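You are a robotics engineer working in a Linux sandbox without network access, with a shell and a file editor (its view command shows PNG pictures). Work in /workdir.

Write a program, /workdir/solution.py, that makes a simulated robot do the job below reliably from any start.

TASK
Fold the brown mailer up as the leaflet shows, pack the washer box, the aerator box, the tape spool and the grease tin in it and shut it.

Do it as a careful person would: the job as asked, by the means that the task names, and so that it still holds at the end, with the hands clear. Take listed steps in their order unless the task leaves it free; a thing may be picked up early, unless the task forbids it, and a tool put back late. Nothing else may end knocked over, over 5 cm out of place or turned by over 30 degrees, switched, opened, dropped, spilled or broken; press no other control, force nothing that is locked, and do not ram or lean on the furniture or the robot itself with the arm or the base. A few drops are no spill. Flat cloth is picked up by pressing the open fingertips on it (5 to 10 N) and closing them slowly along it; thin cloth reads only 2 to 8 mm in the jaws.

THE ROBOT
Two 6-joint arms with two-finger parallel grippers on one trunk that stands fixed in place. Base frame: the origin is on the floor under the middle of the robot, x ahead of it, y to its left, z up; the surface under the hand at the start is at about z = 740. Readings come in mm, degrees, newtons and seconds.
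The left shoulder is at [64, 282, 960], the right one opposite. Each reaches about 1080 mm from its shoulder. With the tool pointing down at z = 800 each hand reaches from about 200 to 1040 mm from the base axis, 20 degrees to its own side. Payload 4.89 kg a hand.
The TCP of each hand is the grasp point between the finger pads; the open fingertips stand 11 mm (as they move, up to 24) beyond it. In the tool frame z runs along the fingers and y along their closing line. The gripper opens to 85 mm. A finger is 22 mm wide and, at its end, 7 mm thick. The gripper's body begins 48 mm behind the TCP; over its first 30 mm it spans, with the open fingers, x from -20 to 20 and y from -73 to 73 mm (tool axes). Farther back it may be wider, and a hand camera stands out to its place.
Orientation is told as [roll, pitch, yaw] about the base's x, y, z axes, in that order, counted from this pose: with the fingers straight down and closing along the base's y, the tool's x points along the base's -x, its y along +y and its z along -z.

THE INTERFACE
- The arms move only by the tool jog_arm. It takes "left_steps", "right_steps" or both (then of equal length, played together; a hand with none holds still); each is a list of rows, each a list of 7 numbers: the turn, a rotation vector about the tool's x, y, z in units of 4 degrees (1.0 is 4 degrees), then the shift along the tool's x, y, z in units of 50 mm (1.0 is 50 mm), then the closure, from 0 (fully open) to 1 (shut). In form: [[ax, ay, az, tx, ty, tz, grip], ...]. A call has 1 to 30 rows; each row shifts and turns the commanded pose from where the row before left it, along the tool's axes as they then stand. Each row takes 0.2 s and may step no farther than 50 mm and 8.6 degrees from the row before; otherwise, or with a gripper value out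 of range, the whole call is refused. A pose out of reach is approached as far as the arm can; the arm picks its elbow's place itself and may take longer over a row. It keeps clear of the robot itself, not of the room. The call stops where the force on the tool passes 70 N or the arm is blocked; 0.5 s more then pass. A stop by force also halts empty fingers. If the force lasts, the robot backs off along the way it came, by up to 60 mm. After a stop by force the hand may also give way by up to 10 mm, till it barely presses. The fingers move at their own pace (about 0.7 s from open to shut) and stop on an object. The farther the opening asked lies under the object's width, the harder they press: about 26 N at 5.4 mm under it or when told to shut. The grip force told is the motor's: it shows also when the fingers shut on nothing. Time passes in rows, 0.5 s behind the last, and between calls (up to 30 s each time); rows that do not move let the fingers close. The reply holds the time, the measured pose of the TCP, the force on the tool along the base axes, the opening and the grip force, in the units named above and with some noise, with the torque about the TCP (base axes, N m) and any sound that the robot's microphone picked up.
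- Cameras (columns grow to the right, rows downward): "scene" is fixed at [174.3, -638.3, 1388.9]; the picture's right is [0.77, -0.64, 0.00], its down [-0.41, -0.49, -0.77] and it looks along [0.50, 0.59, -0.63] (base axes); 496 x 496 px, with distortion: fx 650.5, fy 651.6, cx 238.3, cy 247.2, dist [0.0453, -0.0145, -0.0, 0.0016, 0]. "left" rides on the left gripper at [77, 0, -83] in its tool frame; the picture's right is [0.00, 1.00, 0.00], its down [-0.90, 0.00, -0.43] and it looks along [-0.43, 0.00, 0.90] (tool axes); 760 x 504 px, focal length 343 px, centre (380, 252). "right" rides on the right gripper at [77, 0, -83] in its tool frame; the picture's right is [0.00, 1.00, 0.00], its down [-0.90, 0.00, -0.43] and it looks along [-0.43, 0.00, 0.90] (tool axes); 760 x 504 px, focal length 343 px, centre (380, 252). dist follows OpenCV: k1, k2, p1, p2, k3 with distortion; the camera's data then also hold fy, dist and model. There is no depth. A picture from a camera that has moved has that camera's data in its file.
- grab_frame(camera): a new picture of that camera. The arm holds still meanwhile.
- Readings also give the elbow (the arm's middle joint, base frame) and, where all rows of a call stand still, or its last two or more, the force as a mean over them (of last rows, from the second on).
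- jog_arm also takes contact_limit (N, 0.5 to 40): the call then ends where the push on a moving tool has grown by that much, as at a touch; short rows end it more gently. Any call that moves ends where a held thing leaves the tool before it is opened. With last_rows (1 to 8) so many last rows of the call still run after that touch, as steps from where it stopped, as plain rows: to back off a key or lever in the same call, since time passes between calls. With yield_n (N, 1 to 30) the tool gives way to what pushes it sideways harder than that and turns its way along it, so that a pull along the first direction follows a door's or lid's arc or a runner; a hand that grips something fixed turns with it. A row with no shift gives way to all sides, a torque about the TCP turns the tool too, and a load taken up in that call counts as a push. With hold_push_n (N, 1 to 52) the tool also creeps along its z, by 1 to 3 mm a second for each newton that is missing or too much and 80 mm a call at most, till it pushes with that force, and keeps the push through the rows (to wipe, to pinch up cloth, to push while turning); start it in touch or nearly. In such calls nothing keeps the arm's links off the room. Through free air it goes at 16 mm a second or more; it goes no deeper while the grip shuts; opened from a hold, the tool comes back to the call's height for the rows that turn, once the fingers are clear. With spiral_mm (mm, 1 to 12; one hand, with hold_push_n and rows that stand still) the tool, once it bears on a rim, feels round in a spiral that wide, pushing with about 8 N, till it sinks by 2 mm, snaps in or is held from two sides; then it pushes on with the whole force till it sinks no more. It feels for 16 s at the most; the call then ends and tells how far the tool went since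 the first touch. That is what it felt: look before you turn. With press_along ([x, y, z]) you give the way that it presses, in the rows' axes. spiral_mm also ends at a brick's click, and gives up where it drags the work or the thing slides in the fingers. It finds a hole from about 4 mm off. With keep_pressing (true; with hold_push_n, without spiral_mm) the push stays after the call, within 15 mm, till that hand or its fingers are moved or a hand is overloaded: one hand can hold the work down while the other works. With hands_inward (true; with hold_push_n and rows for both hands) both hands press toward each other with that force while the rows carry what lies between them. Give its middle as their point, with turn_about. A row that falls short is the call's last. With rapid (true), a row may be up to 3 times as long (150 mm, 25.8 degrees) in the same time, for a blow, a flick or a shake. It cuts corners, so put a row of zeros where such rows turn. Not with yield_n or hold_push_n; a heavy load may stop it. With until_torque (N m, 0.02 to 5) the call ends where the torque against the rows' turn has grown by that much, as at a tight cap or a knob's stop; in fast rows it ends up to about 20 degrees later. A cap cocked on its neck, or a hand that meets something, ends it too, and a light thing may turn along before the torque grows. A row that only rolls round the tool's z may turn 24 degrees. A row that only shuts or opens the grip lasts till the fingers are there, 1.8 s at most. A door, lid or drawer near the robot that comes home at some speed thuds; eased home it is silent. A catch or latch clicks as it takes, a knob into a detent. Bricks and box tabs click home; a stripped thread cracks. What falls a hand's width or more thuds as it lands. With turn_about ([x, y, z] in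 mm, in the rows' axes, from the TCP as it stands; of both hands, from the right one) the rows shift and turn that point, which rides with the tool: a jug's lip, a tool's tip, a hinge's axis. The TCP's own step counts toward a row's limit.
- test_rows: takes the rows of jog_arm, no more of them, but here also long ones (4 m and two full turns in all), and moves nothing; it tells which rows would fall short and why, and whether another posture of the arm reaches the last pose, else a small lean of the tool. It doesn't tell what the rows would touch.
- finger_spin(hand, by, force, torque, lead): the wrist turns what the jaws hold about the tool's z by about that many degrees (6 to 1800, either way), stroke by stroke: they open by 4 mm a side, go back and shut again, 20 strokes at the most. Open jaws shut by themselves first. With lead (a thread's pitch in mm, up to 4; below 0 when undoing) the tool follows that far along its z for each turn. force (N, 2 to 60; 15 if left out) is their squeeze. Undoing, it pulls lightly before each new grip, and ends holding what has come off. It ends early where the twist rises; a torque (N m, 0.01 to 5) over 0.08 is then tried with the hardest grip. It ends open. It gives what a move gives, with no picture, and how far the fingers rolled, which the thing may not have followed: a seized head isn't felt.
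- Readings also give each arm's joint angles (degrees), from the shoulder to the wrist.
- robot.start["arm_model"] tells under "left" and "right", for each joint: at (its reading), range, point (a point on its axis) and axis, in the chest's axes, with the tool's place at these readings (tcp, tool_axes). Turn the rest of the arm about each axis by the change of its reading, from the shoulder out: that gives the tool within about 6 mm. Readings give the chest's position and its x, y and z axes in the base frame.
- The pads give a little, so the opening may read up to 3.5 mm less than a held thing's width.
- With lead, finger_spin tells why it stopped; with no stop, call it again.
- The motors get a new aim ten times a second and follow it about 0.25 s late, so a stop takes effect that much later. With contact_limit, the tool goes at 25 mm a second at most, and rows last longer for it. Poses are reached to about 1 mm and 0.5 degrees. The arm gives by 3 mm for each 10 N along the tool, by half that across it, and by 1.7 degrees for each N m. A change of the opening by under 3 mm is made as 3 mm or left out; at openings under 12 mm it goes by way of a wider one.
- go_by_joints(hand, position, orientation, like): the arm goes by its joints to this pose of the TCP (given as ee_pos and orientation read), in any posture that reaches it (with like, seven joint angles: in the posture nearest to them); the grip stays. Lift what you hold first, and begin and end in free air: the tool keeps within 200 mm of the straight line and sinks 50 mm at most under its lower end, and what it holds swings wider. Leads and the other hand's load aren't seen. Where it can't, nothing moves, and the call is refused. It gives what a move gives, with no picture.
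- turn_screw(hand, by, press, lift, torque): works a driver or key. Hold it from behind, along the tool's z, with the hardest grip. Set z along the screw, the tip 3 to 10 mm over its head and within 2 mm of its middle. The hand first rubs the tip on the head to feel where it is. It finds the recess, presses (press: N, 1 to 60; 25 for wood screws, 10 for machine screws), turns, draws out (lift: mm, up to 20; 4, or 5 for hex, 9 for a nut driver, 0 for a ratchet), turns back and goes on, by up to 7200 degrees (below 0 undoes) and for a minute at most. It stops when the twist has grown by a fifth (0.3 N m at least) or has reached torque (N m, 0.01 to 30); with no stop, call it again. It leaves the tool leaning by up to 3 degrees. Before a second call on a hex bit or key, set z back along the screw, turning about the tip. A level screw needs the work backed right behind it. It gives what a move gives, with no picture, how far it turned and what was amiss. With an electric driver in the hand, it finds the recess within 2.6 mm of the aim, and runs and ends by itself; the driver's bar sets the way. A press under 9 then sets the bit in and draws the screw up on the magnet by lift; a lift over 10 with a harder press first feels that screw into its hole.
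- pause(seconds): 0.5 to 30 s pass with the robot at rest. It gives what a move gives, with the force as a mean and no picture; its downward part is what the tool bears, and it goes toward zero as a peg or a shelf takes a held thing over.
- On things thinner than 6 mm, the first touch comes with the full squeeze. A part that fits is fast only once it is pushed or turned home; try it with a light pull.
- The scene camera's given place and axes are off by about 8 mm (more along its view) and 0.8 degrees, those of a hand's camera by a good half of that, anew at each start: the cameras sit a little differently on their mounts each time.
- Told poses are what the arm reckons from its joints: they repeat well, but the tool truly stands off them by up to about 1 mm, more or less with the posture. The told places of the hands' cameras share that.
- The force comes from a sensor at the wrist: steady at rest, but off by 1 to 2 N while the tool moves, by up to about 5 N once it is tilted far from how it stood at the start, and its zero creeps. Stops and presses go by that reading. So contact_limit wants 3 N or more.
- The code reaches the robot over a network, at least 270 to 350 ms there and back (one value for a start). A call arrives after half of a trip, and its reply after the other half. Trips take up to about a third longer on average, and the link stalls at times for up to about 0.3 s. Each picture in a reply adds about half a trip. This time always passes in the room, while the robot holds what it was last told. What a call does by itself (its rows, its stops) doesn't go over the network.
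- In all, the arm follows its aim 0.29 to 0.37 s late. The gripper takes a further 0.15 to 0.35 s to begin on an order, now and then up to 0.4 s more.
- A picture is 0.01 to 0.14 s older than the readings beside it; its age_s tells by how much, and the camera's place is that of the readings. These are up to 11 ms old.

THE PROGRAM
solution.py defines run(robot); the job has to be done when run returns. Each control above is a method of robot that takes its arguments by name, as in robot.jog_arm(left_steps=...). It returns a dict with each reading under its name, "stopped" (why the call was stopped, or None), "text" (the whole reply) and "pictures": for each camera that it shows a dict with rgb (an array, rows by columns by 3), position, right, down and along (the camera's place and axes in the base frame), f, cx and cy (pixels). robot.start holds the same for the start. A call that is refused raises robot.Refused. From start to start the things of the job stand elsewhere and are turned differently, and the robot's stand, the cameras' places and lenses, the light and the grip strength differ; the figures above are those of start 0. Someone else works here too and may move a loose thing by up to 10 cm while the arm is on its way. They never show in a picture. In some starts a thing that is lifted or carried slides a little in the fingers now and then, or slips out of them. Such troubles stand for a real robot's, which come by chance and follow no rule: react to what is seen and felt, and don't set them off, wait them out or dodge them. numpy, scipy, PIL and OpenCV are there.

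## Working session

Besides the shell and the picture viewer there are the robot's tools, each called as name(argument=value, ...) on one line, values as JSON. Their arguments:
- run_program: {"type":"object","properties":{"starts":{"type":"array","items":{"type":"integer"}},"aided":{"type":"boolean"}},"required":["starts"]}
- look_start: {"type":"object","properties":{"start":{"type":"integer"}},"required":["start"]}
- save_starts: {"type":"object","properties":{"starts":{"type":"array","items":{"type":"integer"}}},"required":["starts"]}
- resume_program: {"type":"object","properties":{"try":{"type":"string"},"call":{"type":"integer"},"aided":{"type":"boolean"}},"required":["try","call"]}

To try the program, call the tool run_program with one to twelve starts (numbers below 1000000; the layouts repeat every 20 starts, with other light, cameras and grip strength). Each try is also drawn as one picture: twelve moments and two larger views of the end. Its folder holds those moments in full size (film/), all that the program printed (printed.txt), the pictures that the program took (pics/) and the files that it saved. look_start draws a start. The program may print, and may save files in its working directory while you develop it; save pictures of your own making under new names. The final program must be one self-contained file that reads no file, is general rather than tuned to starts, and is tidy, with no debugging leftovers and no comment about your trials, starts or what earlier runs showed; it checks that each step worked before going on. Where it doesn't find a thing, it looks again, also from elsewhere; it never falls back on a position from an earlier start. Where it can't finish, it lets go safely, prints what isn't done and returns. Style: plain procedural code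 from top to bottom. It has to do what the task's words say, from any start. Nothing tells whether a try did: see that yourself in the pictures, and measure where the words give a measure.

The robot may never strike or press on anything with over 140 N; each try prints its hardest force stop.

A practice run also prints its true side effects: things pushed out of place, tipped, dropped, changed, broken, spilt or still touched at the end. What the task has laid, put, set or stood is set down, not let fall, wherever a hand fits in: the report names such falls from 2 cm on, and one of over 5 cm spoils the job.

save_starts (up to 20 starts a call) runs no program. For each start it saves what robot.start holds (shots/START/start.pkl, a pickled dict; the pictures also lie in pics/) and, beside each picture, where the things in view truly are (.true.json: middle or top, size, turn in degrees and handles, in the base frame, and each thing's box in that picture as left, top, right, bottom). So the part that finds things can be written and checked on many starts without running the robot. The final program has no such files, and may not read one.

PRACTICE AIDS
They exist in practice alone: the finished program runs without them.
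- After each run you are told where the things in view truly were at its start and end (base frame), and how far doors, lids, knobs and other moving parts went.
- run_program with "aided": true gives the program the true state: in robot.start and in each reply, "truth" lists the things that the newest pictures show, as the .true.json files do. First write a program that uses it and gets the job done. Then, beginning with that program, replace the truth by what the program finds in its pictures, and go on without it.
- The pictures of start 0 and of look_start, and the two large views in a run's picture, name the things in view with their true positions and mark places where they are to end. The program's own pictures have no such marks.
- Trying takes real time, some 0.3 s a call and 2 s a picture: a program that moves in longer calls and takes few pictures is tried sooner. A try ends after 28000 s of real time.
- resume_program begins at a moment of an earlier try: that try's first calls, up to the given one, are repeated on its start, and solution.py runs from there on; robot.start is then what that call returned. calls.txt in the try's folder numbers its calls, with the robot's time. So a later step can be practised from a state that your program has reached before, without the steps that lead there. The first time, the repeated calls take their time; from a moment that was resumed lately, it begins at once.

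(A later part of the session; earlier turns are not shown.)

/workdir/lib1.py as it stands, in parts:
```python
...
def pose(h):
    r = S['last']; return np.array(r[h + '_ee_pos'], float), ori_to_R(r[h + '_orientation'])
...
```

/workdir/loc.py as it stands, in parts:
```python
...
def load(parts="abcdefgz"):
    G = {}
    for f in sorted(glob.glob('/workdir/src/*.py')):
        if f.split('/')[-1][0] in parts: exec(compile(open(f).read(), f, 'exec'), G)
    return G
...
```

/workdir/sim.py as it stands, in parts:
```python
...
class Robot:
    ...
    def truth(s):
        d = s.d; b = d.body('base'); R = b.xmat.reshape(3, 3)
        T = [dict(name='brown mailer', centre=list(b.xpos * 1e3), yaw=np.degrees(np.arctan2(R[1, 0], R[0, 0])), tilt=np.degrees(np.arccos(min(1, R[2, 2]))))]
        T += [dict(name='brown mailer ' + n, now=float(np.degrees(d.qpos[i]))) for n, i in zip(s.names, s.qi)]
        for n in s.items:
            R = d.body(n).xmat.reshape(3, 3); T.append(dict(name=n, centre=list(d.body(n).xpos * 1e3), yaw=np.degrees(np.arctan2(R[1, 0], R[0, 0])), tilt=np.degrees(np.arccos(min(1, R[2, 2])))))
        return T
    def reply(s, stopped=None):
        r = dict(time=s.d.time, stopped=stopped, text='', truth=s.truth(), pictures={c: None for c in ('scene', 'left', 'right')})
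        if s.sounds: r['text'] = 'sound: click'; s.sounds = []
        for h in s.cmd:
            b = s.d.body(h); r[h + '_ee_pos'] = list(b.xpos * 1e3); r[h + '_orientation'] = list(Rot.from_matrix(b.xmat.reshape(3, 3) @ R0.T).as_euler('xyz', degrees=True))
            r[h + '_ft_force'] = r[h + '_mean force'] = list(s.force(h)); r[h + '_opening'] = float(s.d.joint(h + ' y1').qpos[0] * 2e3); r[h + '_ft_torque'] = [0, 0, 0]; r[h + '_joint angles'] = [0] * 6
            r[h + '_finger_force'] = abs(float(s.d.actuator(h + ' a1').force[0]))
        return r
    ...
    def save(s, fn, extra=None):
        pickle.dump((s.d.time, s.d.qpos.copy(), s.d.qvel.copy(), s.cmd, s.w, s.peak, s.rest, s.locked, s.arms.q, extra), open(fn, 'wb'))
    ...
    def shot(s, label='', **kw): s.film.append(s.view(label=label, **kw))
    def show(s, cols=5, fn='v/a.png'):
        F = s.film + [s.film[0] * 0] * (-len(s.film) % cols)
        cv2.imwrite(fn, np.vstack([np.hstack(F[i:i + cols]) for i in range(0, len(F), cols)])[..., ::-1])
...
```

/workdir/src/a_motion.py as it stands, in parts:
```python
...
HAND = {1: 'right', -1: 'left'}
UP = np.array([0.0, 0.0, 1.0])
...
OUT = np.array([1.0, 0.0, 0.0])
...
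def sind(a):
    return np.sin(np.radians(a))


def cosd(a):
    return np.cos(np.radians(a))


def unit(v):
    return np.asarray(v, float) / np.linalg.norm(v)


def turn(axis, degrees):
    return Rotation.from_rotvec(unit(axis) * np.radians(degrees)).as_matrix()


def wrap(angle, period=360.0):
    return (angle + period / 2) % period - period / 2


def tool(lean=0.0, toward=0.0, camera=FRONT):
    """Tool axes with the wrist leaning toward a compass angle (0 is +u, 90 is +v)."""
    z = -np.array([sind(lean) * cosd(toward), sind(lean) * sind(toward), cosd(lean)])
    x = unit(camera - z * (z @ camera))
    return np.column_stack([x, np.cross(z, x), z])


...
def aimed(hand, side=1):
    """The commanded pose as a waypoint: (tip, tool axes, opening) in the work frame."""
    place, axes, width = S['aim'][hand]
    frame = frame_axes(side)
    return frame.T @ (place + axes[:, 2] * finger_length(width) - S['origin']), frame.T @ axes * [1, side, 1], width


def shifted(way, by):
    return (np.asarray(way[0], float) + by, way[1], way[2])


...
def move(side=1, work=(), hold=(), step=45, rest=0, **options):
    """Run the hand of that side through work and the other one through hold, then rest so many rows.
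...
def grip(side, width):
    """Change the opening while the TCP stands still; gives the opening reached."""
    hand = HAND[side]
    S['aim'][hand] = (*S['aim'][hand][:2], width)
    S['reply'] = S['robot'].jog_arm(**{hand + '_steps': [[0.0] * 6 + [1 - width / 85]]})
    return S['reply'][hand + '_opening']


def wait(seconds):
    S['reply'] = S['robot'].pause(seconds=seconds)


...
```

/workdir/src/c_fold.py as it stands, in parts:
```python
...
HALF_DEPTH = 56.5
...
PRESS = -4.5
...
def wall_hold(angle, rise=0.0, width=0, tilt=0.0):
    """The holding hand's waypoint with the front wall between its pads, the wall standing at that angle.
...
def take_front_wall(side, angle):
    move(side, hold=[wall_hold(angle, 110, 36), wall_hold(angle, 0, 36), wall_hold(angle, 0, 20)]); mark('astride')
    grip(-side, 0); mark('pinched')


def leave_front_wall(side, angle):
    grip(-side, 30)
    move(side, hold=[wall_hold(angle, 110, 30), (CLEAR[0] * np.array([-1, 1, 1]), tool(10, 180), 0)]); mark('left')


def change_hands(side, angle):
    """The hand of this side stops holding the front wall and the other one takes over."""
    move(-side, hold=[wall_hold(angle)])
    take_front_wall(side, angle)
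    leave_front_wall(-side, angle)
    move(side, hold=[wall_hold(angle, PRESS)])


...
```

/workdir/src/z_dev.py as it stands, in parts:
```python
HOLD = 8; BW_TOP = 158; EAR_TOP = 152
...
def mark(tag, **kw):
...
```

View /workdir/v/a.png

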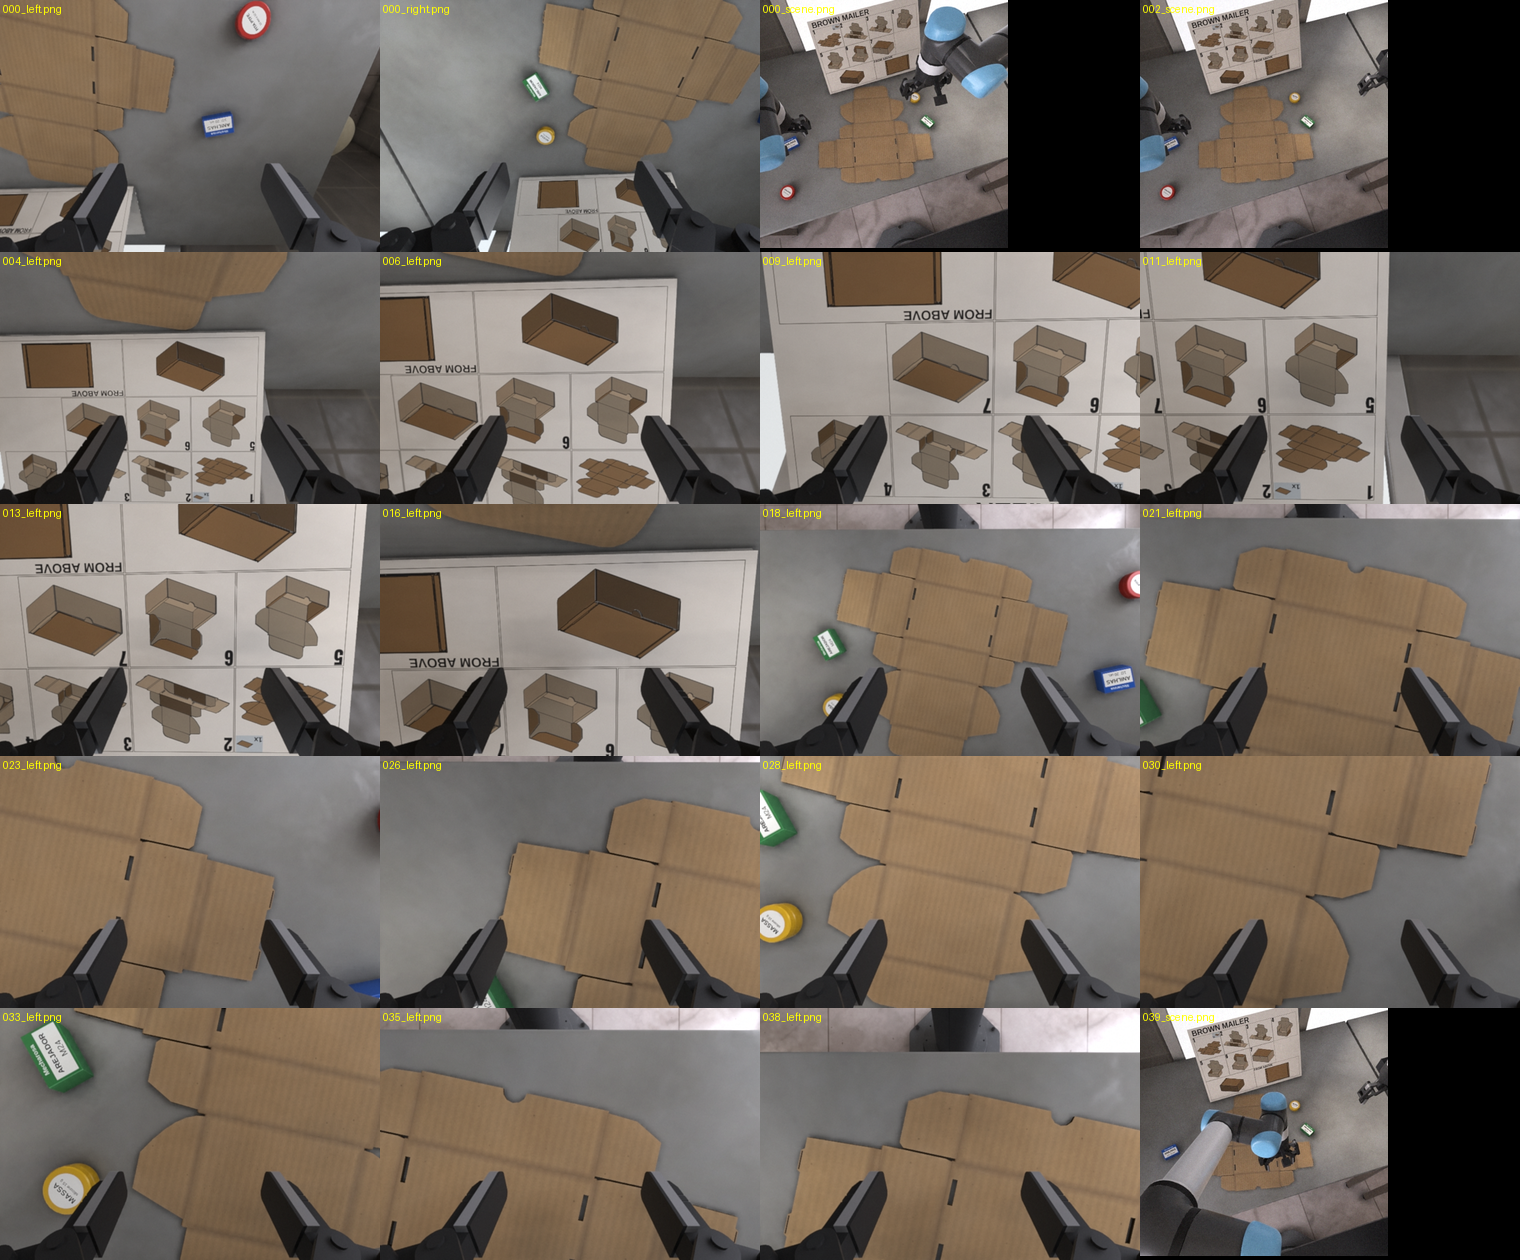

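```bash
cd /workdir; cat sim.py; cat loc.py; cat t2.py; cat t1.py; wc arm.py; cat tools.py
```

```text
"""Rough stand-in for the robot and the blank, to design paths with."""
import numpy as np, mujoco, cv2, pickle, sys, arm
from scipy.spatial.transform import Rotation as Rot
R0 = np.diag([-1.0, 1.0, -1.0])
def mir(P): return [(-u, v) for u, v in P]
def flip(P): return [(u, -v) for u, v in P]
def rect(a, b, c, d): return [(a, c), (b, c), (b, d), (a, d)]
EAR = [(85, 60.3), (136, 60.3), (140, 64.5), (140, 103), (116, 117), (85, 118)]
WING = [(77, 123), (85, 125), (100, 133), (116, 149), (132.5, 171), (132.5, 206), (77, 224)]
TUCK = [(-73.5, 229), (73.5, 229), (73.5, 266), (67, 281), (52, 287), (-52, 287), (-67, 281), (-73.5, 266)]
# name: parent, outline, hinge point, axis, crease length
P = {'front wall': ('base', rect(-85, 85, -119.5, -56.5), (0, -56.5), (-1, 0, 0), 170),
     'back wall': ('base', rect(-85, 85, 56.5, 119.5), (0, 56.5), (1, 0, 0), 170),
     'lid': ('back wall', rect(-77, 77, 119.5, 229), (0, 119.5), (1, 0, 0), 154),
     'tuck flap': ('lid', TUCK, (0, 229), (1, 0, 0), 147)}
for side, s, m in (('right', 1, lambda p: p), ('left', -1, mir)):
    ax = (0, -s, 0)
    P[side + ' front ear'] = ('front wall', m(flip(EAR)), (85 * s, 0), ax, 58)
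    P[side + ' back ear'] = ('back wall', m(EAR), (85 * s, 0), ax, 58)
    P[side + ' lid wing'] = ('lid', m(WING), (77 * s, 0), ax, 101)
    P[side + ' outer wall'] = ('base', m(rect(88.3, 151.3, -59, 59)), (88.3 * s, 0), ax, 113)
    P[side + ' wall top'] = (side + ' outer wall', m(rect(151.3, 158, -55.3, 55.3)), (151.3 * s, 0), ax, 111)
    P[side + ' inner wall'] = (side + ' wall top', m([(158, -54.6), (219, -52), (219, 52), (158, 54.6)]), (158 * s, 0), ax, 111)
ITEMS = {'washer box': ('box', (29, 20, 9), (.1, .2, .7)), 'aerator box': ('box', (25, 17, 9), (.1, .6, .3)),
         'tape spool': ('cylinder', (25, 8.5), (.8, .1, .1)), 'grease tin': ('cylinder', (21, 8.5), (.9, .7, .1))}
def f(v, k=1e-3): return ' '.join('%.6f' % (x * k) for x in np.ravel(v))
def build(pose, xe, items, mu):
    A = ''; 
    def geom(n, poly):
        nonlocal A
        if len(poly) == 4:
            q = np.array(poly); lo, hi = q.min(0), q.max(0)
            if 'inner' in n: lo[1], hi[1] = -53, 53
            return '<geom name="%s" type="box" pos="%s" size="%s" density="170" rgba=".72 .55 .36 1" friction="%f" contype="1" conaffinity="7" priority="1"/>' % (n, f([*(lo + hi) / 2, 0]), f([*(hi - lo) / 2, 1.5]), mu[0])
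        A += '<mesh name="%s" vertex="%s"/>' % (n, f([(u, v, z) for u, v in poly for z in (-1.5, 1.5)]))
        return '<geom name="%s" type="mesh" mesh="%s" density="170" rgba=".72 .55 .36 1" friction="%f" contype="1" conaffinity="7" priority="1"/>' % (n, n, mu[0])
    def body(n):
        par, poly, h, ax, L = P[n]
        return '<body name="%s"><joint name="%s" pos="%s" axis="%s" stiffness="1" damping="%f" armature="1e-4" range="-100 %d"/>%s%s</body>' % (
            n, n, f((*h, 0)), f(ax, 1), L * 4e-5, 110 if 'top' in n or 'inner' in n else 178, geom(n, poly), ''.join(body(c) for c in P if P[c][0] == n))
    B = '<body name="base" pos="%s" euler="0 0 %f"><joint type="free" armature=".002"/>%s%s</body>' % (f((pose[0], pose[1], 741.5)), pose[2], geom('base', rect(-88.3, 88.3, -56.5, 56.5)), ''.join(body(c) for c in P if P[c][0] == 'base'))
    for n, (x, y, a) in items.items():
        t, sz, c = ITEMS[n]
        B += '<body name="%s" pos="%s" euler="0 0 %f"><freejoint/><geom name="%s" type="%s" size="%s" mass=".035" rgba="%s 1" friction=".5" condim="4" contype="1" conaffinity="7"/></body>' % (n, f((x, y, 740 + sz[-1])), a, n, t, f(sz), f(c, 1))
    G = ''; E = ''; ACT = ''
    A += '<mesh name="fol" vertex="%s"/>' % f([(x * w, y, z) for x in (-1, 1) for w, y, z in ((7.5, 7, -7), (7.5, 13.5, -12), (7.5, 3, -37), (13.5, 2, -44), (13.5, 8, -51), (13.5, 27, -57), (13.5, 31.5, -51), (13.5, 27, -45), (7.5, 14, -36))])
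    A += '<mesh name="pad" vertex="%s"/>' % f([(x * w, y, z) for x in (-1, 1) for y in (0, 7) for w, z in ((11, -38), (11, -3), (10, -1), (8, 0))])
    for k, h in enumerate(('left', 'right')):
        ct = 'contype="%d" conaffinity="%d" priority="2" friction="%f 0.003" condim="4"' % (2 << k, 1 | (4 >> k), mu[1])
        g = lambda n, t: '<geom name="%s:%s" %s %s mass="0" rgba=".4 .45 %s 1"/>' % (h[0].upper(), n, t, ct, '.75' if k else '.45')
        F = ''
        for s in (1, -1):
            F += '<body name="%s f%d" euler="0 0 %d"><inertial pos="0 0 0" mass=".1" diaginertia="1e-4 1e-4 1e-4"/><joint name="%s y%d" type="slide" axis="0 1 0" damping="60" armature="1" range="-.0005 .05" solreflimit=".005 1" solimplimit=".99 .999 .001"/><joint name="%s z%d" type="slide" axis="0 0 1" stiffness="1e5" damping="600" armature="1"/><joint name="%s flex%d" type="slide" axis="0 1 0" stiffness="9000" damping="60" armature=".2"/>%s%s</body>' % (
                h, s, 0 if s > 0 else 180, h, s, h, s, h, s, g('pad%d' % s, 'type="box" size=".011 .0035 .019" pos="0 .0035 -.019"'), g('follower%d' % s, 'type="mesh" mesh="fol"'))
            F += g('coupler%d' % s, 'type="box" size=".0075 .006 .028" pos="0 0 -.08"') + g('link%d' % s, 'type="box" size=".0195 .006 .033" pos="0 0 -.08"') + g('driver%d' % s, 'type="box" size=".0135 .007 .021" pos="0 0 -.08"')
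            ACT += '<position name="%s a%d" joint="%s y%d" kp="20000" forcerange="-26 26"/>' % (h, s, h, s)
        E += '<joint joint1="%s y1" joint2="%s y-1" solref=".005 1" solimp=".99 .999 .001"/>' % (h, h)
        G += '<body name="%s" gravcomp="1"><inertial pos="0 0 0" mass="1" diaginertia=".004 .004 .004"/>%s<joint name="%s r" type="ball" stiffness="34" damping="1.7"/>%s</body>' % (
            h, ''.join('<joint name="%s %d" type="slide" axis="%s" stiffness="3000" damping="150"/>' % (h, i, f(np.eye(3)[i], 1)) for i in range(3)), h,
            F + g('palm', 'type="box" size=".02 .03 .012" pos="0 0 -.073"') + g('body', 'type="cylinder" size=".038 .035" pos="0 0 -.117"') + g('wrist', 'type="cylinder" size=".042 .07" pos="0 0 -.22"')
            + g('camera', 'type="box" size=".019 .02 .017" pos=".084 0 -.098"') + g('stalk', 'type="box" size=".025 .008 .008" pos=".055 0 -.115"') + g('box', 'type="box" size=".011 .017 .019" pos="-.044 0 -.101"'))
    return '''<mujoco><compiler angle="degree"/><option timestep=".002" integrator="implicitfast" cone="elliptic" impratio="10" noslip_iterations="2"><flag multiccd="enable" midphase="disable"/></option>
<default><geom solref=".008 1" solimp=".99 .999 .001"/></default><asset>%s</asset><worldbody>
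<geom name="table" type="box" size=".4 .7 .02" pos="%f 0 .72" rgba=".6 .6 .6 1" friction=".45" contype="1" conaffinity="7"/>
<geom name="leaflet" type="box" size=".003 .2 .15" pos="%f .05 .885" euler="0 15 0" rgba=".95 .95 .9 1" contype="1" conaffinity="7"/>%s%s</worldbody><equality>%s</equality><actuator>%s</actuator></mujoco>''' % (A, xe / 1e3 + .4, xe / 1e3 + .52, B, G, E, ACT)
def tiplen(w): return float(np.interp(w, [0, 10, 21, 43, 64, 75, 85], [23.7, 24.0, 23.9, 21.9, 17.9, 14.6, 10.7]))
class Refused(Exception): pass
class Robot:
    Refused = Refused
    def __init__(s, pose=(405, 0, -90), xe=365, items={}, mu=(.46, .58), spring=1.0):
        s.m = m = mujoco.MjModel.from_xml_string(build(pose, xe, items, mu)); s.d = d = mujoco.MjData(m)
        s.arms = arm.Track(); s.items = list(items); s.spring = spring; s.xe = xe
        s.cmd = {'left': [np.array([600., 300, 1030]), R0.copy(), 85.], 'right': [np.array([560., -250, 1030]), R0.copy(), 85.]}
        s.w = {'left': 85., 'right': 85.}
        s.names = list(P); s.qi = np.array([m.joint(n).qposadr[0] for n in P]); s.ji = np.array([m.joint(n).id for n in P])
        s.L = np.array([P[n][4] for n in P]) * 1e-3; s.peak = np.zeros(len(P)); s.rest = np.zeros(len(P)); s.locked = set(); s.touch = {}; s.film = []; s.sounds = []
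        s.aim(); d.qpos[:] = np.where([any(m.joint(j).name.startswith(h + ' ') and m.jnt_qposadr[j] <= i < m.jnt_qposadr[j] + (4 if m.jnt_type[j] == 1 else 1) and m.joint(j).name not in P for h in s.cmd for j in range(m.njnt)) for i in range(m.nq)], m.qpos_spring, d.qpos)
        for h in s.cmd:
            for k in (1, -1): d.joint('%s y%d' % (h, k)).qpos = .0425
        s.wait(.3); s.start = s.reply(); s.arms.step(s.cmd); s.arms.clear()
    def aim(s):
        m, d = s.m, s.d
        for h, (p, R, w) in s.cmd.items():
            a = m.joint(h + ' 0').qposadr[0]; m.qpos_spring[a:a + 3] = p / 1e3; m.qpos_spring[a + 3:a + 7] = np.roll(Rot.from_matrix(R).as_quat(), 1)
            s.w[h] += np.clip(w - s.w[h], -2.4, 2.4)
            y = max(float(d.qpos[a + 7]) * 1e3, 0) if d.time else 42.5; tz = tiplen(2 * y)
            ang = np.radians(40) - (np.radians(40) - np.arcsin((y + 7.5 - 13.2) / 57.5))
            for k in (1, -1):
                d.actuator('%s a%d' % (h, k)).ctrl = (s.w[h] - (12 if s.w[h] < .5 else 0)) / 2e3
                m.qpos_spring[m.joint('%s z%d' % (h, k)).qposadr[0]] = tz / 1e3
                q = np.radians(40) - ang; dr = np.array([30.6 + 31.5 * np.cos(q) + 4.1 * np.sin(q), -83.8 + 31.5 * np.sin(q) - 4.1 * np.cos(q)])
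                for n, a0, a1 in (('coupler', dr, (y + 25.5, tz - 51)), ('link', (13.2, -77.8), (y + 7.5, tz - 44.5)), ('driver', (30.6, -83.8), dr)):
                    g = m.geom('%s:%s%d' % (h[0].upper(), n, k)); c = (np.array(a0) + a1) / 2e3; e = np.array(a1) - a0; t = -np.arctan2(k * e[0], e[1])
                    g.pos[:] = (0, k * c[0], c[1]); g.quat[:] = (np.cos(t / 2), np.sin(t / 2), 0, 0); m.geom_sameframe[g.id] = 0
        q = np.degrees(d.qpos[s.qi]); s.peak = np.maximum(s.peak, np.abs(q))
        D = np.maximum(14, 8.4 + .41 * s.peak) * s.spring; e = q - s.rest
        s.rest += np.sign(e) * (np.maximum(np.abs(e) - D, 0) + np.maximum(np.abs(e) - .7 * D, 0) * .02 / 14)
        m.jnt_stiffness[s.ji] = 1.2 * s.L * (1 - .3 * np.minimum(s.peak, 150) / 120) / np.radians(D); m.qpos_spring[s.qi] = np.radians(s.rest)
        for side in ('left', 'right'):
            ii = [s.names.index(side + n) for n in (' outer wall', ' wall top', ' inner wall')]
            if side not in s.locked:
                b = d.body(side + ' inner wall'); e = b.xpos + b.xmat.reshape(3, 3) @ [.219 if side == 'right' else -.219, 0, 0]
                e = d.body('base').xmat.reshape(3, 3).T @ (e - d.body('base').xpos) * 1e3
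                if abs(e[0]) > 79 and abs(e[0]) < 86 and e[2] < 5 and q[ii].sum() > 240: s.locked.add(side); s.sounds.append('click')
            if side in s.locked:
                m.jnt_stiffness[s.ji[ii]] = 30; m.qpos_spring[s.qi[ii]] = np.pi / 2; m.dof_damping[m.jnt_dofadr[s.ji[ii]]] = .3
    def tick(s):
        s.aim(); mujoco.mj_step(s.m, s.d, 10); F = np.zeros(6)
        for i, c in enumerate(s.d.contact):
            a, b = s.m.geom(c.geom1).name, s.m.geom(c.geom2).name
            if ':' in a or ':' in b or 'leaflet' in (a, b):
                if {a, b} == {'leaflet', 'table'}: continue
                mujoco.mj_contactForce(s.m, s.d, i, F)
                k = tuple(sorted((a, b))); s.touch[k] = max(s.touch.get(k, 0), F[0])
    def wait(s, t):
        for _ in range(int(t / .02)): s.tick()
    def force(s, h):
        return (s.d.body(h).xpos * 1e3 - s.cmd[h][0]) * 3
    def truth(s):
        d = s.d; b = d.body('base'); R = b.xmat.reshape(3, 3)
        T = [dict(name='brown mailer', centre=list(b.xpos * 1e3), yaw=np.degrees(np.arctan2(R[1, 0], R[0, 0])), tilt=np.degrees(np.arccos(min(1, R[2, 2]))))]
        T += [dict(name='brown mailer ' + n, now=float(np.degrees(d.qpos[i]))) for n, i in zip(s.names, s.qi)]
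        for n in s.items:
            R = d.body(n).xmat.reshape(3, 3); T.append(dict(name=n, centre=list(d.body(n).xpos * 1e3), yaw=np.degrees(np.arctan2(R[1, 0], R[0, 0])), tilt=np.degrees(np.arccos(min(1, R[2, 2])))))
        return T
    def reply(s, stopped=None):
        r = dict(time=s.d.time, stopped=stopped, text='', truth=s.truth(), pictures={c: None for c in ('scene', 'left', 'right')})
        if s.sounds: r['text'] = 'sound: click'; s.sounds = []
        for h in s.cmd:
            b = s.d.body(h); r[h + '_ee_pos'] = list(b.xpos * 1e3); r[h + '_orientation'] = list(Rot.from_matrix(b.xmat.reshape(3, 3) @ R0.T).as_euler('xyz', degrees=True))
            r[h + '_ft_force'] = r[h + '_mean force'] = list(s.force(h)); r[h + '_opening'] = float(s.d.joint(h + ' y1').qpos[0] * 2e3); r[h + '_ft_torque'] = [0, 0, 0]; r[h + '_joint angles'] = [0] * 6
            r[h + '_finger_force'] = abs(float(s.d.actuator(h + ' a1').force[0]))
        return r
    def jog_arm(s, left_steps=None, right_steps=None, contact_limit=None, **kw):
        rows = {h: r for h, r in (('left', left_steps), ('right', right_steps)) if r}
        F0 = {h: s.force(h) for h in rows}; stop = None
        for i in range(max(map(len, rows.values()))):
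            st = {h: list(s.cmd[h]) for h in rows}; n = 10
            for h, r in rows.items():
                if np.linalg.norm(r[i][3:6]) > 1.0001 or np.linalg.norm(r[i][:3]) > 2.1501 and np.linalg.norm(r[i][:2]) > 1e-6: raise Refused('row too long')
                if contact_limit: n = max(n, int(np.linalg.norm(r[i][3:6]) * 50 / 25 / .02))
                if not np.any(np.abs(r[i][:6]) > 1e-9) and abs(85 * (1 - r[i][6]) - s.w[h]) > 1: n = 50
            for k in range(n):
                for h, r in rows.items():
                    p, R, w = st[h]; t = (k + 1) / n; r = np.array(r[i])
                    s.cmd[h] = [p + R @ r[3:6] * 50 * t, R @ Rot.from_rotvec(r[:3] * 4 * t, degrees=True).as_matrix(), 85 * (1 - r[6])]
                s.tick()
                for h in rows:
                    if np.linalg.norm(s.force(h)) > 110: stop = 'force'
                    if contact_limit and np.linalg.norm(s.force(h) - F0[h]) > contact_limit + 4: stop = 'as much as was asked'
                if stop: break
            s.arms.step(s.cmd)
            if stop:
                for h in rows: s.cmd[h][0] = s.d.body(h).xpos * 1e3
                break
        s.wait(.5); r = s.reply(stop); s.wait(.4); return r
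    def pause(s, seconds): s.wait(seconds); return s.reply()
    def grab_frame(s, camera): s.wait(.3); return s.reply()
    def save(s, fn, extra=None):
        pickle.dump((s.d.time, s.d.qpos.copy(), s.d.qvel.copy(), s.cmd, s.w, s.peak, s.rest, s.locked, s.arms.q, extra), open(fn, 'wb'))
    def restore(s, fn):
        s.d.time, s.d.qpos[:], s.d.qvel[:], s.cmd, s.w, s.peak, s.rest, s.locked, s.arms.q, extra = pickle.load(open(fn, 'rb'))
        s.wait(.1); s.start = s.reply(); s.touch = {}; return extra
    def contacts(s):
        t = ', '.join('%s-%s %.0f' % (a, ''.join(w[0] for w in b.split()).upper() if ' ' in b else b, v) for (a, b), v in sorted(s.touch.items()) if v > .05); s.touch = {}; return t
    def view(s, az=-30, el=25, dist=700, at=(0, 20, 70), size=(300, 260), fov=520, label='', hide=('leaflet',)):
        m, d = s.m, s.d; mujoco.mj_forward(m, d)
        c = np.array([getattr(s, 'x0', s.xe + 80) + at[1], -at[0], 740 + at[2]]); a, e = np.radians([az, el])
        z = np.array([np.cos(a) * np.cos(e), -np.sin(a) * np.cos(e), -np.sin(e)]); x = np.cross(z, [0, 0, 1]); x /= np.linalg.norm(x); y = np.cross(z, x)
        from scipy.spatial import ConvexHull
        if not hasattr(s, 'hulls'):
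            s.hulls = []
            for i in range(m.ngeom):
                t, z3 = m.geom_type[i], m.geom_size[i]
                if t == 7: k = m.geom_dataid[i]; V = m.mesh_vert[m.mesh_vertadr[k]:m.mesh_vertadr[k] + m.mesh_vertnum[k]].astype(float)
                elif t == 6: V = np.array([(i, j, k) for i in (-1, 1) for j in (-1, 1) for k in (-1, 1)]) * z3
                else: V = np.array([(z3[0] * np.cos(q), z3[0] * np.sin(q), k * z3[1]) for q in np.arange(14) / 14 * 2 * np.pi for k in (-1, 1)])
                s.hulls.append((V, np.unique(np.round(ConvexHull(V).equations, 6), axis=0)))
        U, V = np.meshgrid((np.arange(size[0]) - size[0] / 2) / fov, (np.arange(size[1]) - size[1] / 2) / fov)
        D = z + U[..., None] * x + V[..., None] * y; eye = (c - z * dist) / 1e3
        Z = np.full(U.shape, 9.); g = np.full(U.shape, -1); im = np.full((*U.shape, 3), 230, 'u1')
        for i, (Vx, E) in enumerate(s.hulls):
            if any(k in m.geom(i).name for k in hide): continue
            R = d.geom_xmat[i].reshape(3, 3); W = Vx @ R.T + d.geom_xpos[i] - eye; dz = W @ z
            if dz.min() > .01:
                u = W @ x / dz * fov + size[0] / 2; v = W @ y / dz * fov + size[1] / 2
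                sl = np.s_[max(0, int(v.min())):max(0, int(v.max()) + 2), max(0, int(u.min())):max(0, int(u.max()) + 2)]
            else: sl = np.s_[:, :]
            if not Z[sl].size: continue
            N = E[:, :3] @ R.T; off = E[:, 3] + N @ (eye - d.geom_xpos[i]); den = D[sl] @ N.T; t = -off / np.where(den == 0, 1e-12, den)
            tin = np.where(den < 0, t, -9); k = tin.argmax(-1); t0 = tin.max(-1); ok = (t0 < np.where(den >= 0, t, 9).min(-1)) & (t0 > 0) & (t0 < Z[sl])
            Z[sl][ok] = t0[ok]; g[sl][ok] = i; im[sl][ok] = m.geom_rgba[i, :3] * 255 * (.6 + .4 * np.abs(N[k[ok]] @ [-.45, .25, .85]))[:, None]
        ed = (g != np.roll(g, 1, 0)) | (g != np.roll(g, 1, 1)); im[ed] = im[ed] // 2
        cv2.putText(im, label, (3, 12), 0, .42, (200, 0, 0)); return im
    def shot(s, label='', **kw): s.film.append(s.view(label=label, **kw))
    def show(s, cols=5, fn='v/a.png'):
        F = s.film + [s.film[0] * 0] * (-len(s.film) % cols)
        cv2.imwrite(fn, np.vstack([np.hstack(F[i:i + cols]) for i in range(0, len(F), cols)])[..., ::-1])
if __name__ == '__main__':
    import time; t = time.time(); r = Robot(items={'washer box': (500, 300, 20)})
    r.cmd['left'][0] = np.array([420., 60, 800]); r.cmd['right'] = [np.array([420., -160, 800]), R0, 0]; r.wait(5); print(time.time() - t, r.contacts(), r.reply())
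    r.shot(); r.shot(az=-90, el=5); r.show(2); print(time.time() - t)
import sys, glob, sim, numpy as np
def load(parts="abcdefgz"):
    G = {}
    for f in sorted(glob.glob('/workdir/src/*.py')):
        if f.split('/')[-1][0] in parts: exec(compile(open(f).read(), f, 'exec'), G)
    return G
def start(xe=365, state=None, **kw):
    G = load(); r = sim.Robot(pose=(xe + 81.5, 0, -90), xe=xe, **kw)
    if state: r.restore('v/%s.pkl' % state)
    G['begin'](r)
    if state:
        for h in r.cmd: G['S']['aim'][h] = tuple(r.cmd[h])
    G['true_frame'](); return G, r
import loc, sys, numpy as np
G, r = loc.start(305, 'fw'); S = G['S']; r.x0 = 500; G['VIEW'].update(az=-25, el=35, at=(0, 0, 60), dist=700)
G['fold_sides'](); r.save('v/s2.pkl')
r.show(8)
import loc, sys, numpy as np
G, r = loc.start(305); S = G['S']; G['VIEW'].update(az=-50, at=(0, 60, 60), dist=900)
G['move'](work=[((147, 70, 70), G['tool'](), 0)], hold=[((-147, 70, 70), G['tool'](), 0)]); r.arms.clear()
G['raise_back_wall'](); G['raise_front_wall'](); r.save('v/fw.pkl')
r.show(6)
  56  767 4242 arm.py
import numpy as np, cv2, json
from PIL import Image
def load(f):
    d=json.load(open(f.replace('.png','.json')))
    p={k:(np.array(v) if isinstance(v,list) else v) for k,v in d.items()}
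    p['rgb']=np.array(Image.open(f).convert('RGB')); return p
def project(p,X):
    d=X-p['position']; z=d@p['along']; x=(d@p['right'])/z; y=(d@p['down'])/z
    if 'dist' in p:
        k1,k2,p1,p2,k3=p['dist']; r2=x*x+y*y; k=1+k1*r2+k2*r2**2+k3*r2**3
        x,y=x*k+2*p1*x*y+p2*(r2+2*x*x), y*k+p1*(r2+2*y*y)+2*p2*x*y
    return np.stack([p['cx']+p['f']*x,p['cy']+p.get('fy',p['f'])*y],-1),z
def ortho(p,c,yaw,z,ur,vr,s):
    u=np.arange(ur[0],ur[1],1/s); v=np.arange(vr[1],vr[0],-1/s)
    U,V=np.meshgrid(u,v); a=np.radians(yaw)
    X=np.stack([c[0]+U*np.cos(a)-V*np.sin(a),c[1]+U*np.sin(a)+V*np.cos(a),U*0+z],-1)
    px,d=project(p,X); px[d<1]=-100
    return cv2.remap(p['rgb'],px[...,0].astype('f4')-.5,px[...,1].astype('f4')-.5,cv2.INTER_CUBIC)
def grid(im,ur,vr,s,step=20):
    im=im.copy(); ov=im.copy()
    for u in range(int(np.ceil(ur[0]/step))*step,ur[1],step):
        x=int((u-ur[0])*s); cv2.line(ov,(x,0),(x,im.shape[0]),(0,255,255),1); cv2.putText(im,str(u),(x+2,12),0,.4,(255,255,0))
    for v in range(int(np.ceil(vr[0]/step))*step,vr[1],step):
        y=int((vr[1]-v)*s); cv2.line(ov,(0,y),(im.shape[1],y),(0,255,255),1); cv2.putText(im,str(v),(2,y-2),0,.4,(255,255,0))
    return cv2.addWeighted(im,.8,ov,.2,0)
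```

```bash
cd /workdir; python3 - <<'EOF'
import json,glob
seen=set()
for f in sorted(glob.glob('shots/14/pics/*.true.json')):
    d=json.load(open(f))
    for t in (d if isinstance(d,list) else d.get('things',d)):
        if t['name'] in seen: continue
        seen.add(t['name'])
        if 'wall' in t['name'] or 'ear' in t['name'].split() : continue
        print(json.dumps(t)[:420])
EOF
ls start0/pics
```

```text
{"name": "brown mailer", "centre": [521.0, 36.0, 741.0], "size": [176.0, 113.0, 3.0], "yaw": -84.0, "tilt": 0, "foot_top_z": [740.0, 743.0], "box": [0, 0, 126, 75]}
{"name": "washer box", "centre": [528.0, 307.0, 749.0], "size": [58.0, 40.0, 18.0], "yaw": -152.0, "tilt": 0, "foot_top_z": [740.0, 758.0], "box": [260, 0, 325, 55]}
{"name": "brown mailer inside", "top": [525.0, 37.0, 743.0], "size": [132.0, 86.0], "yaw": -84.0}
{"name": "aerator box", "centre": [674.0, -140.0, 749.0], "size": [50.0, 34.0, 18.0], "yaw": -18.0, "tilt": 0, "foot_top_z": [740.0, 758.0]}
{"name": "tape spool", "centre": [753.0, 242.0, 748.0], "size": [50.0, 50.0, 17.0], "yaw": -133.0, "tilt": 0, "foot_top_z": [740.0, 757.0], "box": [236, 208, 280, 250]}
{"name": "grease tin", "centre": [483.0, -329.0, 748.0], "size": [42.0, 42.0, 17.0], "yaw": -41.0, "tilt": 0, "foot_top_z": [740.0, 757.0]}
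{"name": "brown mailer right lid wing", "centre": [705.0, -45.0, 741.0], "handles": [[719.0, -66.0, 741.0]], "moves": "turns", "axis": [-0.99, -0.11, 0.0], "pivot": [701.0, -22.0, 741.0], "now": 0.0, "shut_open": [90.0, 0.0], "box": [0, 144, 53, 227]}
{"name": "brown mailer left lid wing", "centre": [683.0, 155.0, 741.0], "handles": [[692.0, 179.0, 741.0]], "moves": "turns", "axis": [0.99, 0.11, 0.0], "pivot": [684.0, 132.0, 741.0], "now": 0.0, "shut_open": [90.0, 0.0], "box": [140, 128, 211, 214]}
000_left.json
000_left.png
000_right.json
000_right.png
000_scene.json
000_scene.png
```

View /workdir/runs/025_start14/film.png

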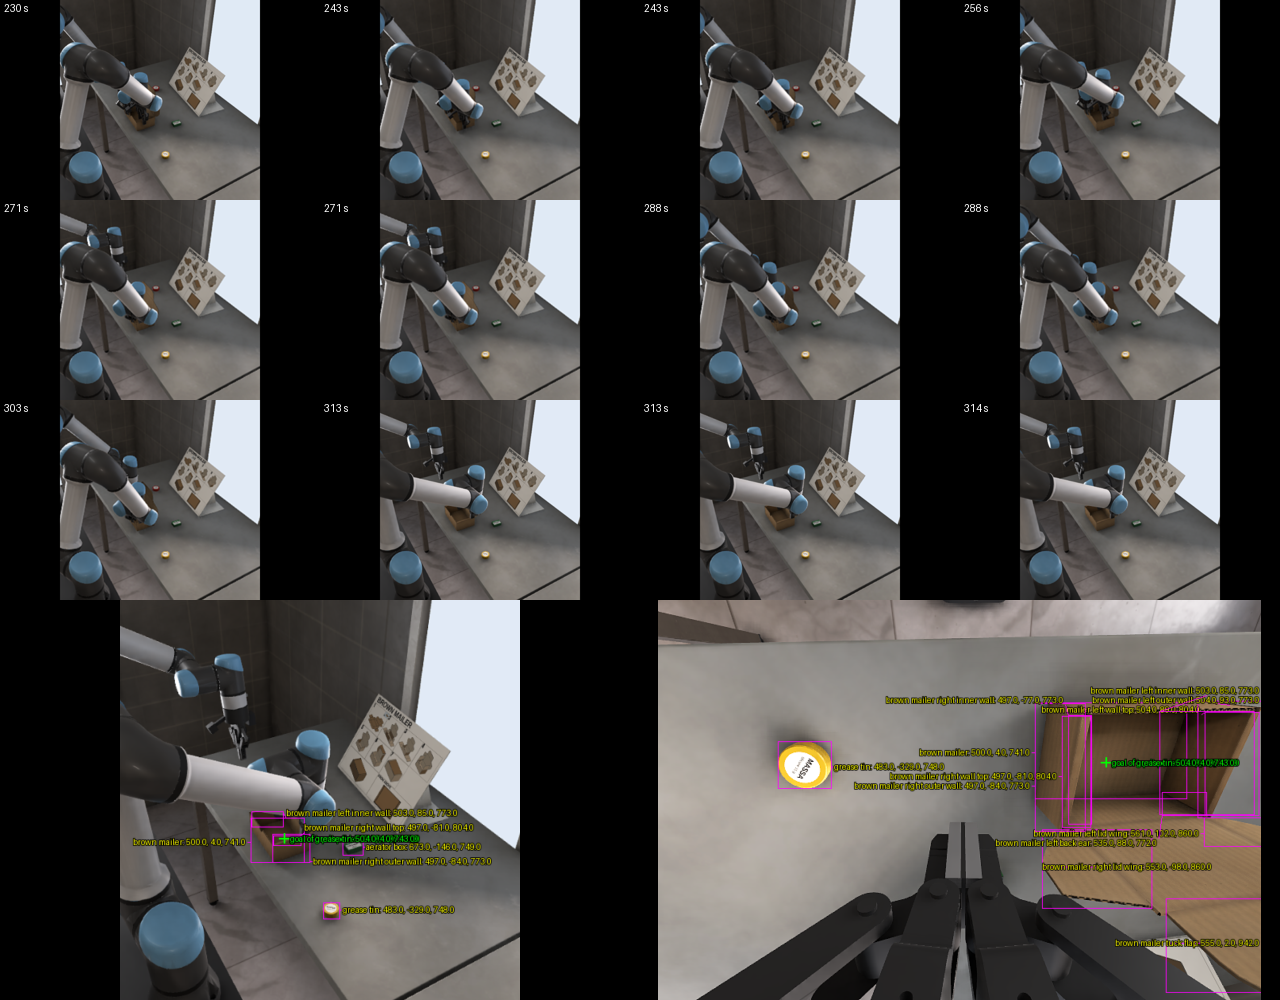

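```bash
cd /workdir; cat > src/d_pack.py <<'EOF'

# ----------------------------------------------------------------- packing

# For each item: hue in degrees, size, and its place (u, v) on the floor of the box.
ITEMS = {'washer box': dict(hue=222, size=(58, 40, 18), place=(-35, 28)),
         'aerator box': dict(hue=140, size=(50, 34, 18), place=(36, 31)),
         'tape spool': dict(hue=0, size=(50, 50, 17), place=(36, -17)),
         'grease tin': dict(hue=48, size=(42, 42, 17), place=(-37, -21))}
GRASP_HEIGHT = 7.0


def pick_up(side, name, pose, pitch):
    """Take an item across its length with the wrist pitched toward the camera; pose is (u, v, yaw)."""
    length = ITEMS[name]['size'][0]
    axes = turn(UP, wrap(side * pose[2], 180)) @ tool(pitch, -90)
    tip = np.array([side * pose[0], pose[1], GRASP_HEIGHT])
    move(side, work=[(tip + 70 * UP, axes, 80), (tip + 22 * UP, axes, 80), (tip, axes, length + 16, 10)]); mark('round')
    move(side, work=[(tip, axes, length + 4)], rest=1)
    width = grip(side, length - 8); mark('gripped %.1f' % width)
    return abs(width - length + 1.5) < 4


def lay_in_box(side, name):
    length, (u, v) = ITEMS[name]['size'][0], ITEMS[name]['place']
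    pitch = 20 if v > 0 else 0
    axes = turn([0, 1, 0], -15 * np.sign(side * u)) @ tool(pitch, -90)
    tip = np.array([side * u, v, 3 + 4 + GRASP_HEIGHT + length / 2 * sind(15)])
    here = aimed(HAND[side], side)
    over = (tip * [0.6, 1, 0] + [0, -25 * sind(pitch), 100], axes, here[2])
    move(side, work=[shifted(here, 95 * UP), over], step=35); mark('over')
    move(side, work=[(tip + 25 * UP, axes, here[2]), (tip, axes, here[2], 10)]); mark('down')
    grip(side, length + 5); mark('let go')
    move(side, work=[(tip + 18 * UP, axes, length + 5, 10), (over[0], axes, length + 5)]); mark('out')
EOF
cat > src/e_shut.py <<'EOF'

# ---------------------------------------------------------------- shutting

LID_HINGE = np.array([0.0, HALF_DEPTH, 64.5])
LID_LENGTH = 109.5


def on_lid(u, lid, tuck, along, out=0.0):
    """Point so far beyond the tuck crease (below 0: on the lid) and so far outside the card's middle."""
    crease = LID_HINGE + turn(OUT, lid) @ [u, 0, LID_LENGTH]
    return crease + turn(OUT, lid + tuck * (along > 0)) @ [0, out, along]


def crease_tuck(side):
    def at(angle, width, u=46):
        return (on_lid(u, 2, angle, 37), turn(OUT, 2 + angle) @ tool(90, 0, UP), width)

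    move(side, work=[at(0, 40, 150), at(0, 40), at(0, 16)]); mark('astride')
    width = grip(side, 0); mark('pinched %.1f' % width)
    move(side, work=[at(a, 0) for a in np.linspace(0, 118, 16)], rest=3); mark('over')
    move(side, work=[at(a, 0) for a in np.linspace(110, 70, 6)]); mark('back')
    grip(side, 24)
    move(side, work=[at(70, 24, 165)]); mark('free')


def fold_wing(side):
    def at(angle):
        axes = tool(68, np.interp(angle, [0, 150], [22, -35]), UP)
        along, behind = np.array([cosd(angle), -sind(angle), 0]), np.array([sind(angle), cosd(angle), 0])
        corner = 9 * abs(behind @ axes[:, 0]) + 7 * abs(behind @ axes[:, 1])
        return ([77, HALF_DEPTH + np.interp(angle, [0, 60, 170], [-9, -9, 7]), 121] + 43 * along + (1.5 + corner) * behind, axes, 0)

    start = shifted(at(0), [0, 30, 0])
    move(side, work=[shifted(start, [60, 0, 30]), start]); mark('ready')
    move(side, work=[at(a) for a in np.linspace(0, 164, 18)], rest=2); mark('over')
    wait(HOLD / 2)
    move(side, work=[at(a) for a in (145, 120, 95, 75)] + [shifted(at(75), [70, 0, 20])]); mark('free')


def rim_hold(rise):
    """The holding hand's waypoint with its level fingers on top of the side wall."""
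    return (np.array([-83.5, -5, 66 + 11 + rise]), tool(90, 180, UP), 0)


def astride_lid(lid, tuck, back=36, front=34):
    """Waypoint with one fingertip on the lid and the other on the tuck flap."""
    a, b = on_lid(0, lid, tuck, -back, 1.5), on_lid(0, lid, tuck, front, 1.5)
    across = unit(a - b)
    return ((a + b) / 2, np.column_stack([OUT, -across, np.cross(OUT, -across)]), np.linalg.norm(a - b))


def finger_on_lid(lid, lean, width, back=36, out=1.5):
    """Waypoint with the rear fingertip on the lid, the wrist leaning forward by lean."""
    axes = turn(OUT, lean) @ tool(camera=OUT)
    return (on_lid(0, lid, 0, -back, out) + axes[:, 1] * width / 2, axes, width)


def shut_lid(side):
    move(side, work=[shifted(finger_on_lid(0, -28, 84, 22, 9), [0, 35, 70]), finger_on_lid(0, -28, 84, 22, 9)]); mark('ready')
    move(side, work=[finger_on_lid(a, -28, 84, 22 + a / 2.2) for a in np.linspace(0, 30, 7)]); mark('30')
    move(side, work=[astride_lid(a, t) for a, t in zip(np.linspace(31, 42, 10), np.linspace(62, 114, 10))], rest=1); mark('42')
    move(side, work=[astride_lid(a, 114) for a in np.linspace(45, 58, 5)], rest=1); mark('58')
    move(side, work=[astride_lid(a, 114) for a in np.linspace(60, 66, 3)], rest=1); mark('66')
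    move(side, work=[finger_on_lid(67, lean, width) for lean, width in zip(np.linspace(30, 5, 6), np.linspace(44, 66, 6))], rest=1); mark('67')
    move(side, hold=[shifted(rim_hold(4), 0 * OUT), shifted(rim_hold(15), -50 * OUT)])
    move(side, work=[finger_on_lid(a, 0, 66) for a in np.linspace(70, 95, 8)], rest=1); mark('home')
    wait(HOLD)
    move(side, work=[(*shifted(finger_on_lid(90, 0, 66), 15 * UP), 4), shifted(finger_on_lid(90, 0, 66), 100 * UP)]); mark('free')


def shut_box():
    take_front_wall(1, 90)
    move(1, hold=[wall_hold(90, PRESS)])
    crease_tuck(1)
    fold_wing(1)
    change_hands(-1, 90)
    fold_wing(-1)
    move(1, hold=[shifted(rim_hold(25), -50 * OUT), rim_hold(12), (*rim_hold(-3), 4)]); mark('rim')
    leave_front_wall(-1, 90)
    shut_lid(1)
EOF
cat >> loc.py <<'EOF'
def erected(xe=305, x0=500, items={}, off=(0, 0, 0), **kw):
    G = load(); r = sim.Robot(pose=(x0 + off[1], -off[0], -90 + off[2]), xe=xe, items=items, **kw); r.x0 = x0
    for k, n in enumerate(r.names):
        if 'wall' in n or 'ear' in n: r.d.qpos[r.qi[k]] = np.pi / 2; r.rest[k] = 88 if 'ear' in n else 90; r.peak[k] = 140
    r.locked = {'left', 'right'}; r.wait(.5); r.start = r.reply(); r.touch = {}
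    G['begin'](r); G['set_frame'](x0, 0, -90); G['note'](); return G, r
EOF
cat > t5.py <<'EOF'
import loc, sys, numpy as np
items = {'washer box': (528, 307, -152), 'aerator box': (673, -246, -5), 'tape spool': (653, 342, 0), 'grease tin': (483, -329, 0)}
G, r = loc.erected(items=items); S = G['S']; G['VIEW'].update(az=0, el=30, at=(0, 0, 60), dist=600); G['QUIET'] += ['round', 'out']
for n, side in (('washer box', -1), ('aerator box', 1), ('tape spool', -1), ('grease tin', 1)):
    x, y, a = items[n]
    G['pick_up'](side, n, (-y, x - 500, a + 90 if 'box' in n else 0), 20 if G['ITEMS'][n]['place'][1] > 0 else 0)
    G['lay_in_box'](side, n); G['move'](side, work=[G['CLEAR']])
    print([(t['name'][:4], round(-t['centre'][1]), round(t['centre'][0] - 500), round(t['centre'][2] - 740), round(t['yaw'])) for t in r.truth() if t['name'] in items])
r.shot('end', az=0, el=80, dist=500); r.save('v/packed.pkl'); r.show(6)
EOF
time python3 t5.py
```

```text
  7.1 gripped 52.4 BW=90 FW=90 LBE=90 LFE=90 LIW=90 LOW=90 LWT=90 RBE=90 RFE=90 RIW=90 ROW=90 RWT=90 | 0 -0 y0.0 t0  // L:pad-1-WB 6, L:pad1-WB 6 // 
 10.4 over     lF[-0 0 -2]e0  | 0 -0 y0.0 t0  // L:pad-1-WB 8, L:pad1-WB 7 // 
 12.3 down     lF[-0 0 -2]e0  | 0 -0 y0.0 t0  // L:pad-1-WB 6, L:pad1-WB 6 // 
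 14.2 let go    | -0 -0 y-0.0 t0  // L:follower1-LIW 1, L:pad-1-WB 4, L:pad1-WB 4 // 
[('wash', -36, 27, 12, -90), ('aera', 246, 173, 9, -5), ('tape', -342, 153, 8, 0), ('grea', 329, -17, 8, 0)]
 25.1 gripped 44.4  | -0 -0 y-0.0 t0  // R:pad-1-AB 6, R:pad1-AB 6 // 
 28.8 over     rF[1 0 -2]e0  | -177 -43 y1.5 t0  // R:coupler1-RLW 5, R:follower1-RLW 3, R:pad-1-AB 7, R:pad1-AB 7 // 
 30.7 down     rF[0 0 -2]e0  | -177 -43 y1.5 t0  // R:pad-1-AB 6, R:pad1-AB 6 // 
 32.6 let go    | -177 -43 y1.5 t0  // R:pad-1-AB 4, R:pad1-AB 4 // 
[('wash', -205, -8, 12, -88), ('aera', 37, 30, 9, -90), ('tape', -342, 153, 8, 0), ('grea', 329, -17, 8, 0)]
 42.5 gripped 44.4  | -180 17 y1.7 t90  // L:link-1-TF 0, L:link1-TF 0, L:pad-1-TS 6, L:pad1-LLW 0, L:pad1-TS 6, R:follower1-RLW 1 // 
 46.4 over     lF[-1 0 -2]e0 BW=88 | -32 -73 y-3.0 t72  // L:follower1-FW 3, L:pad-1-FW 2, L:pad-1-RIW 2, L:pad-1-RWT 3, L:pad-1-TS 7, L:pad1-TS 7 // 
 47.6 down     lF[0 -0 7]e0  | -31 -72 y-2.7 t73 STOP force  // L:link1-FW 90, L:pad-1-RIW 17, L:pad-1-RWT 1, L:pad-1-TS 8, L:pad1-TS 8 // 
 49.5 let go   lF[-1 -1 6]e0  | -31 -72 y-2.8 t73  // L:link1-FW 11, L:pad-1-RWT 5, L:pad-1-TS 4, L:pad1-TS 4 // 
[('wash', -71, -54, 26, -93), ('aera', 75, 24, 9, -67), ('tape', 17, -30, 21, -1), ('grea', 329, -17, 8, 0)]
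 59.2 gripped 36.4 lF[0 0 -2]e7  | -36 -76 y-3.0 t74  // L:follower1-FW 3, L:link1-FW 94, L:pad-1-RIW 11, L:pad-1-RWT 4, L:pad1-FW 2, R:pad-1-GT 9, R:pad1-GT 9 // 
 62.9 over     lF[0 0 -2]e7 rF[0 0 -2]e0  | -147 -80 y-8.7 t90  // R:follower1-RWT 1, R:pad-1-GT 9, R:pad1-GT 10, R:pad1-ROW 1 // 
 64.8 down     lF[0 0 -2]e7 rF[0 0 -2]e0  | -157 -84 y-9.7 t90  // R:follower1-RWT 5, R:link1-ROW 1, R:pad-1-GT 9, R:pad1-GT 9, R:pad1-ROW 2 // 
 66.7 let go   lF[0 0 -2]e7  | -162 -84 y-9.6 t90  // R:follower1-RWT 0, R:link1-ROW 1, R:pad-1-GT 5, R:pad1-GT 5 // 
[('wash', -183, -68, 24, -99), ('aera', 75, 24, 9, -67), ('tape', -101, -57, 12, -8), ('grea', -39, -23, 11, -3)]
real	0m21.720s
user	0m21.600s
sys	0m0.124s
```

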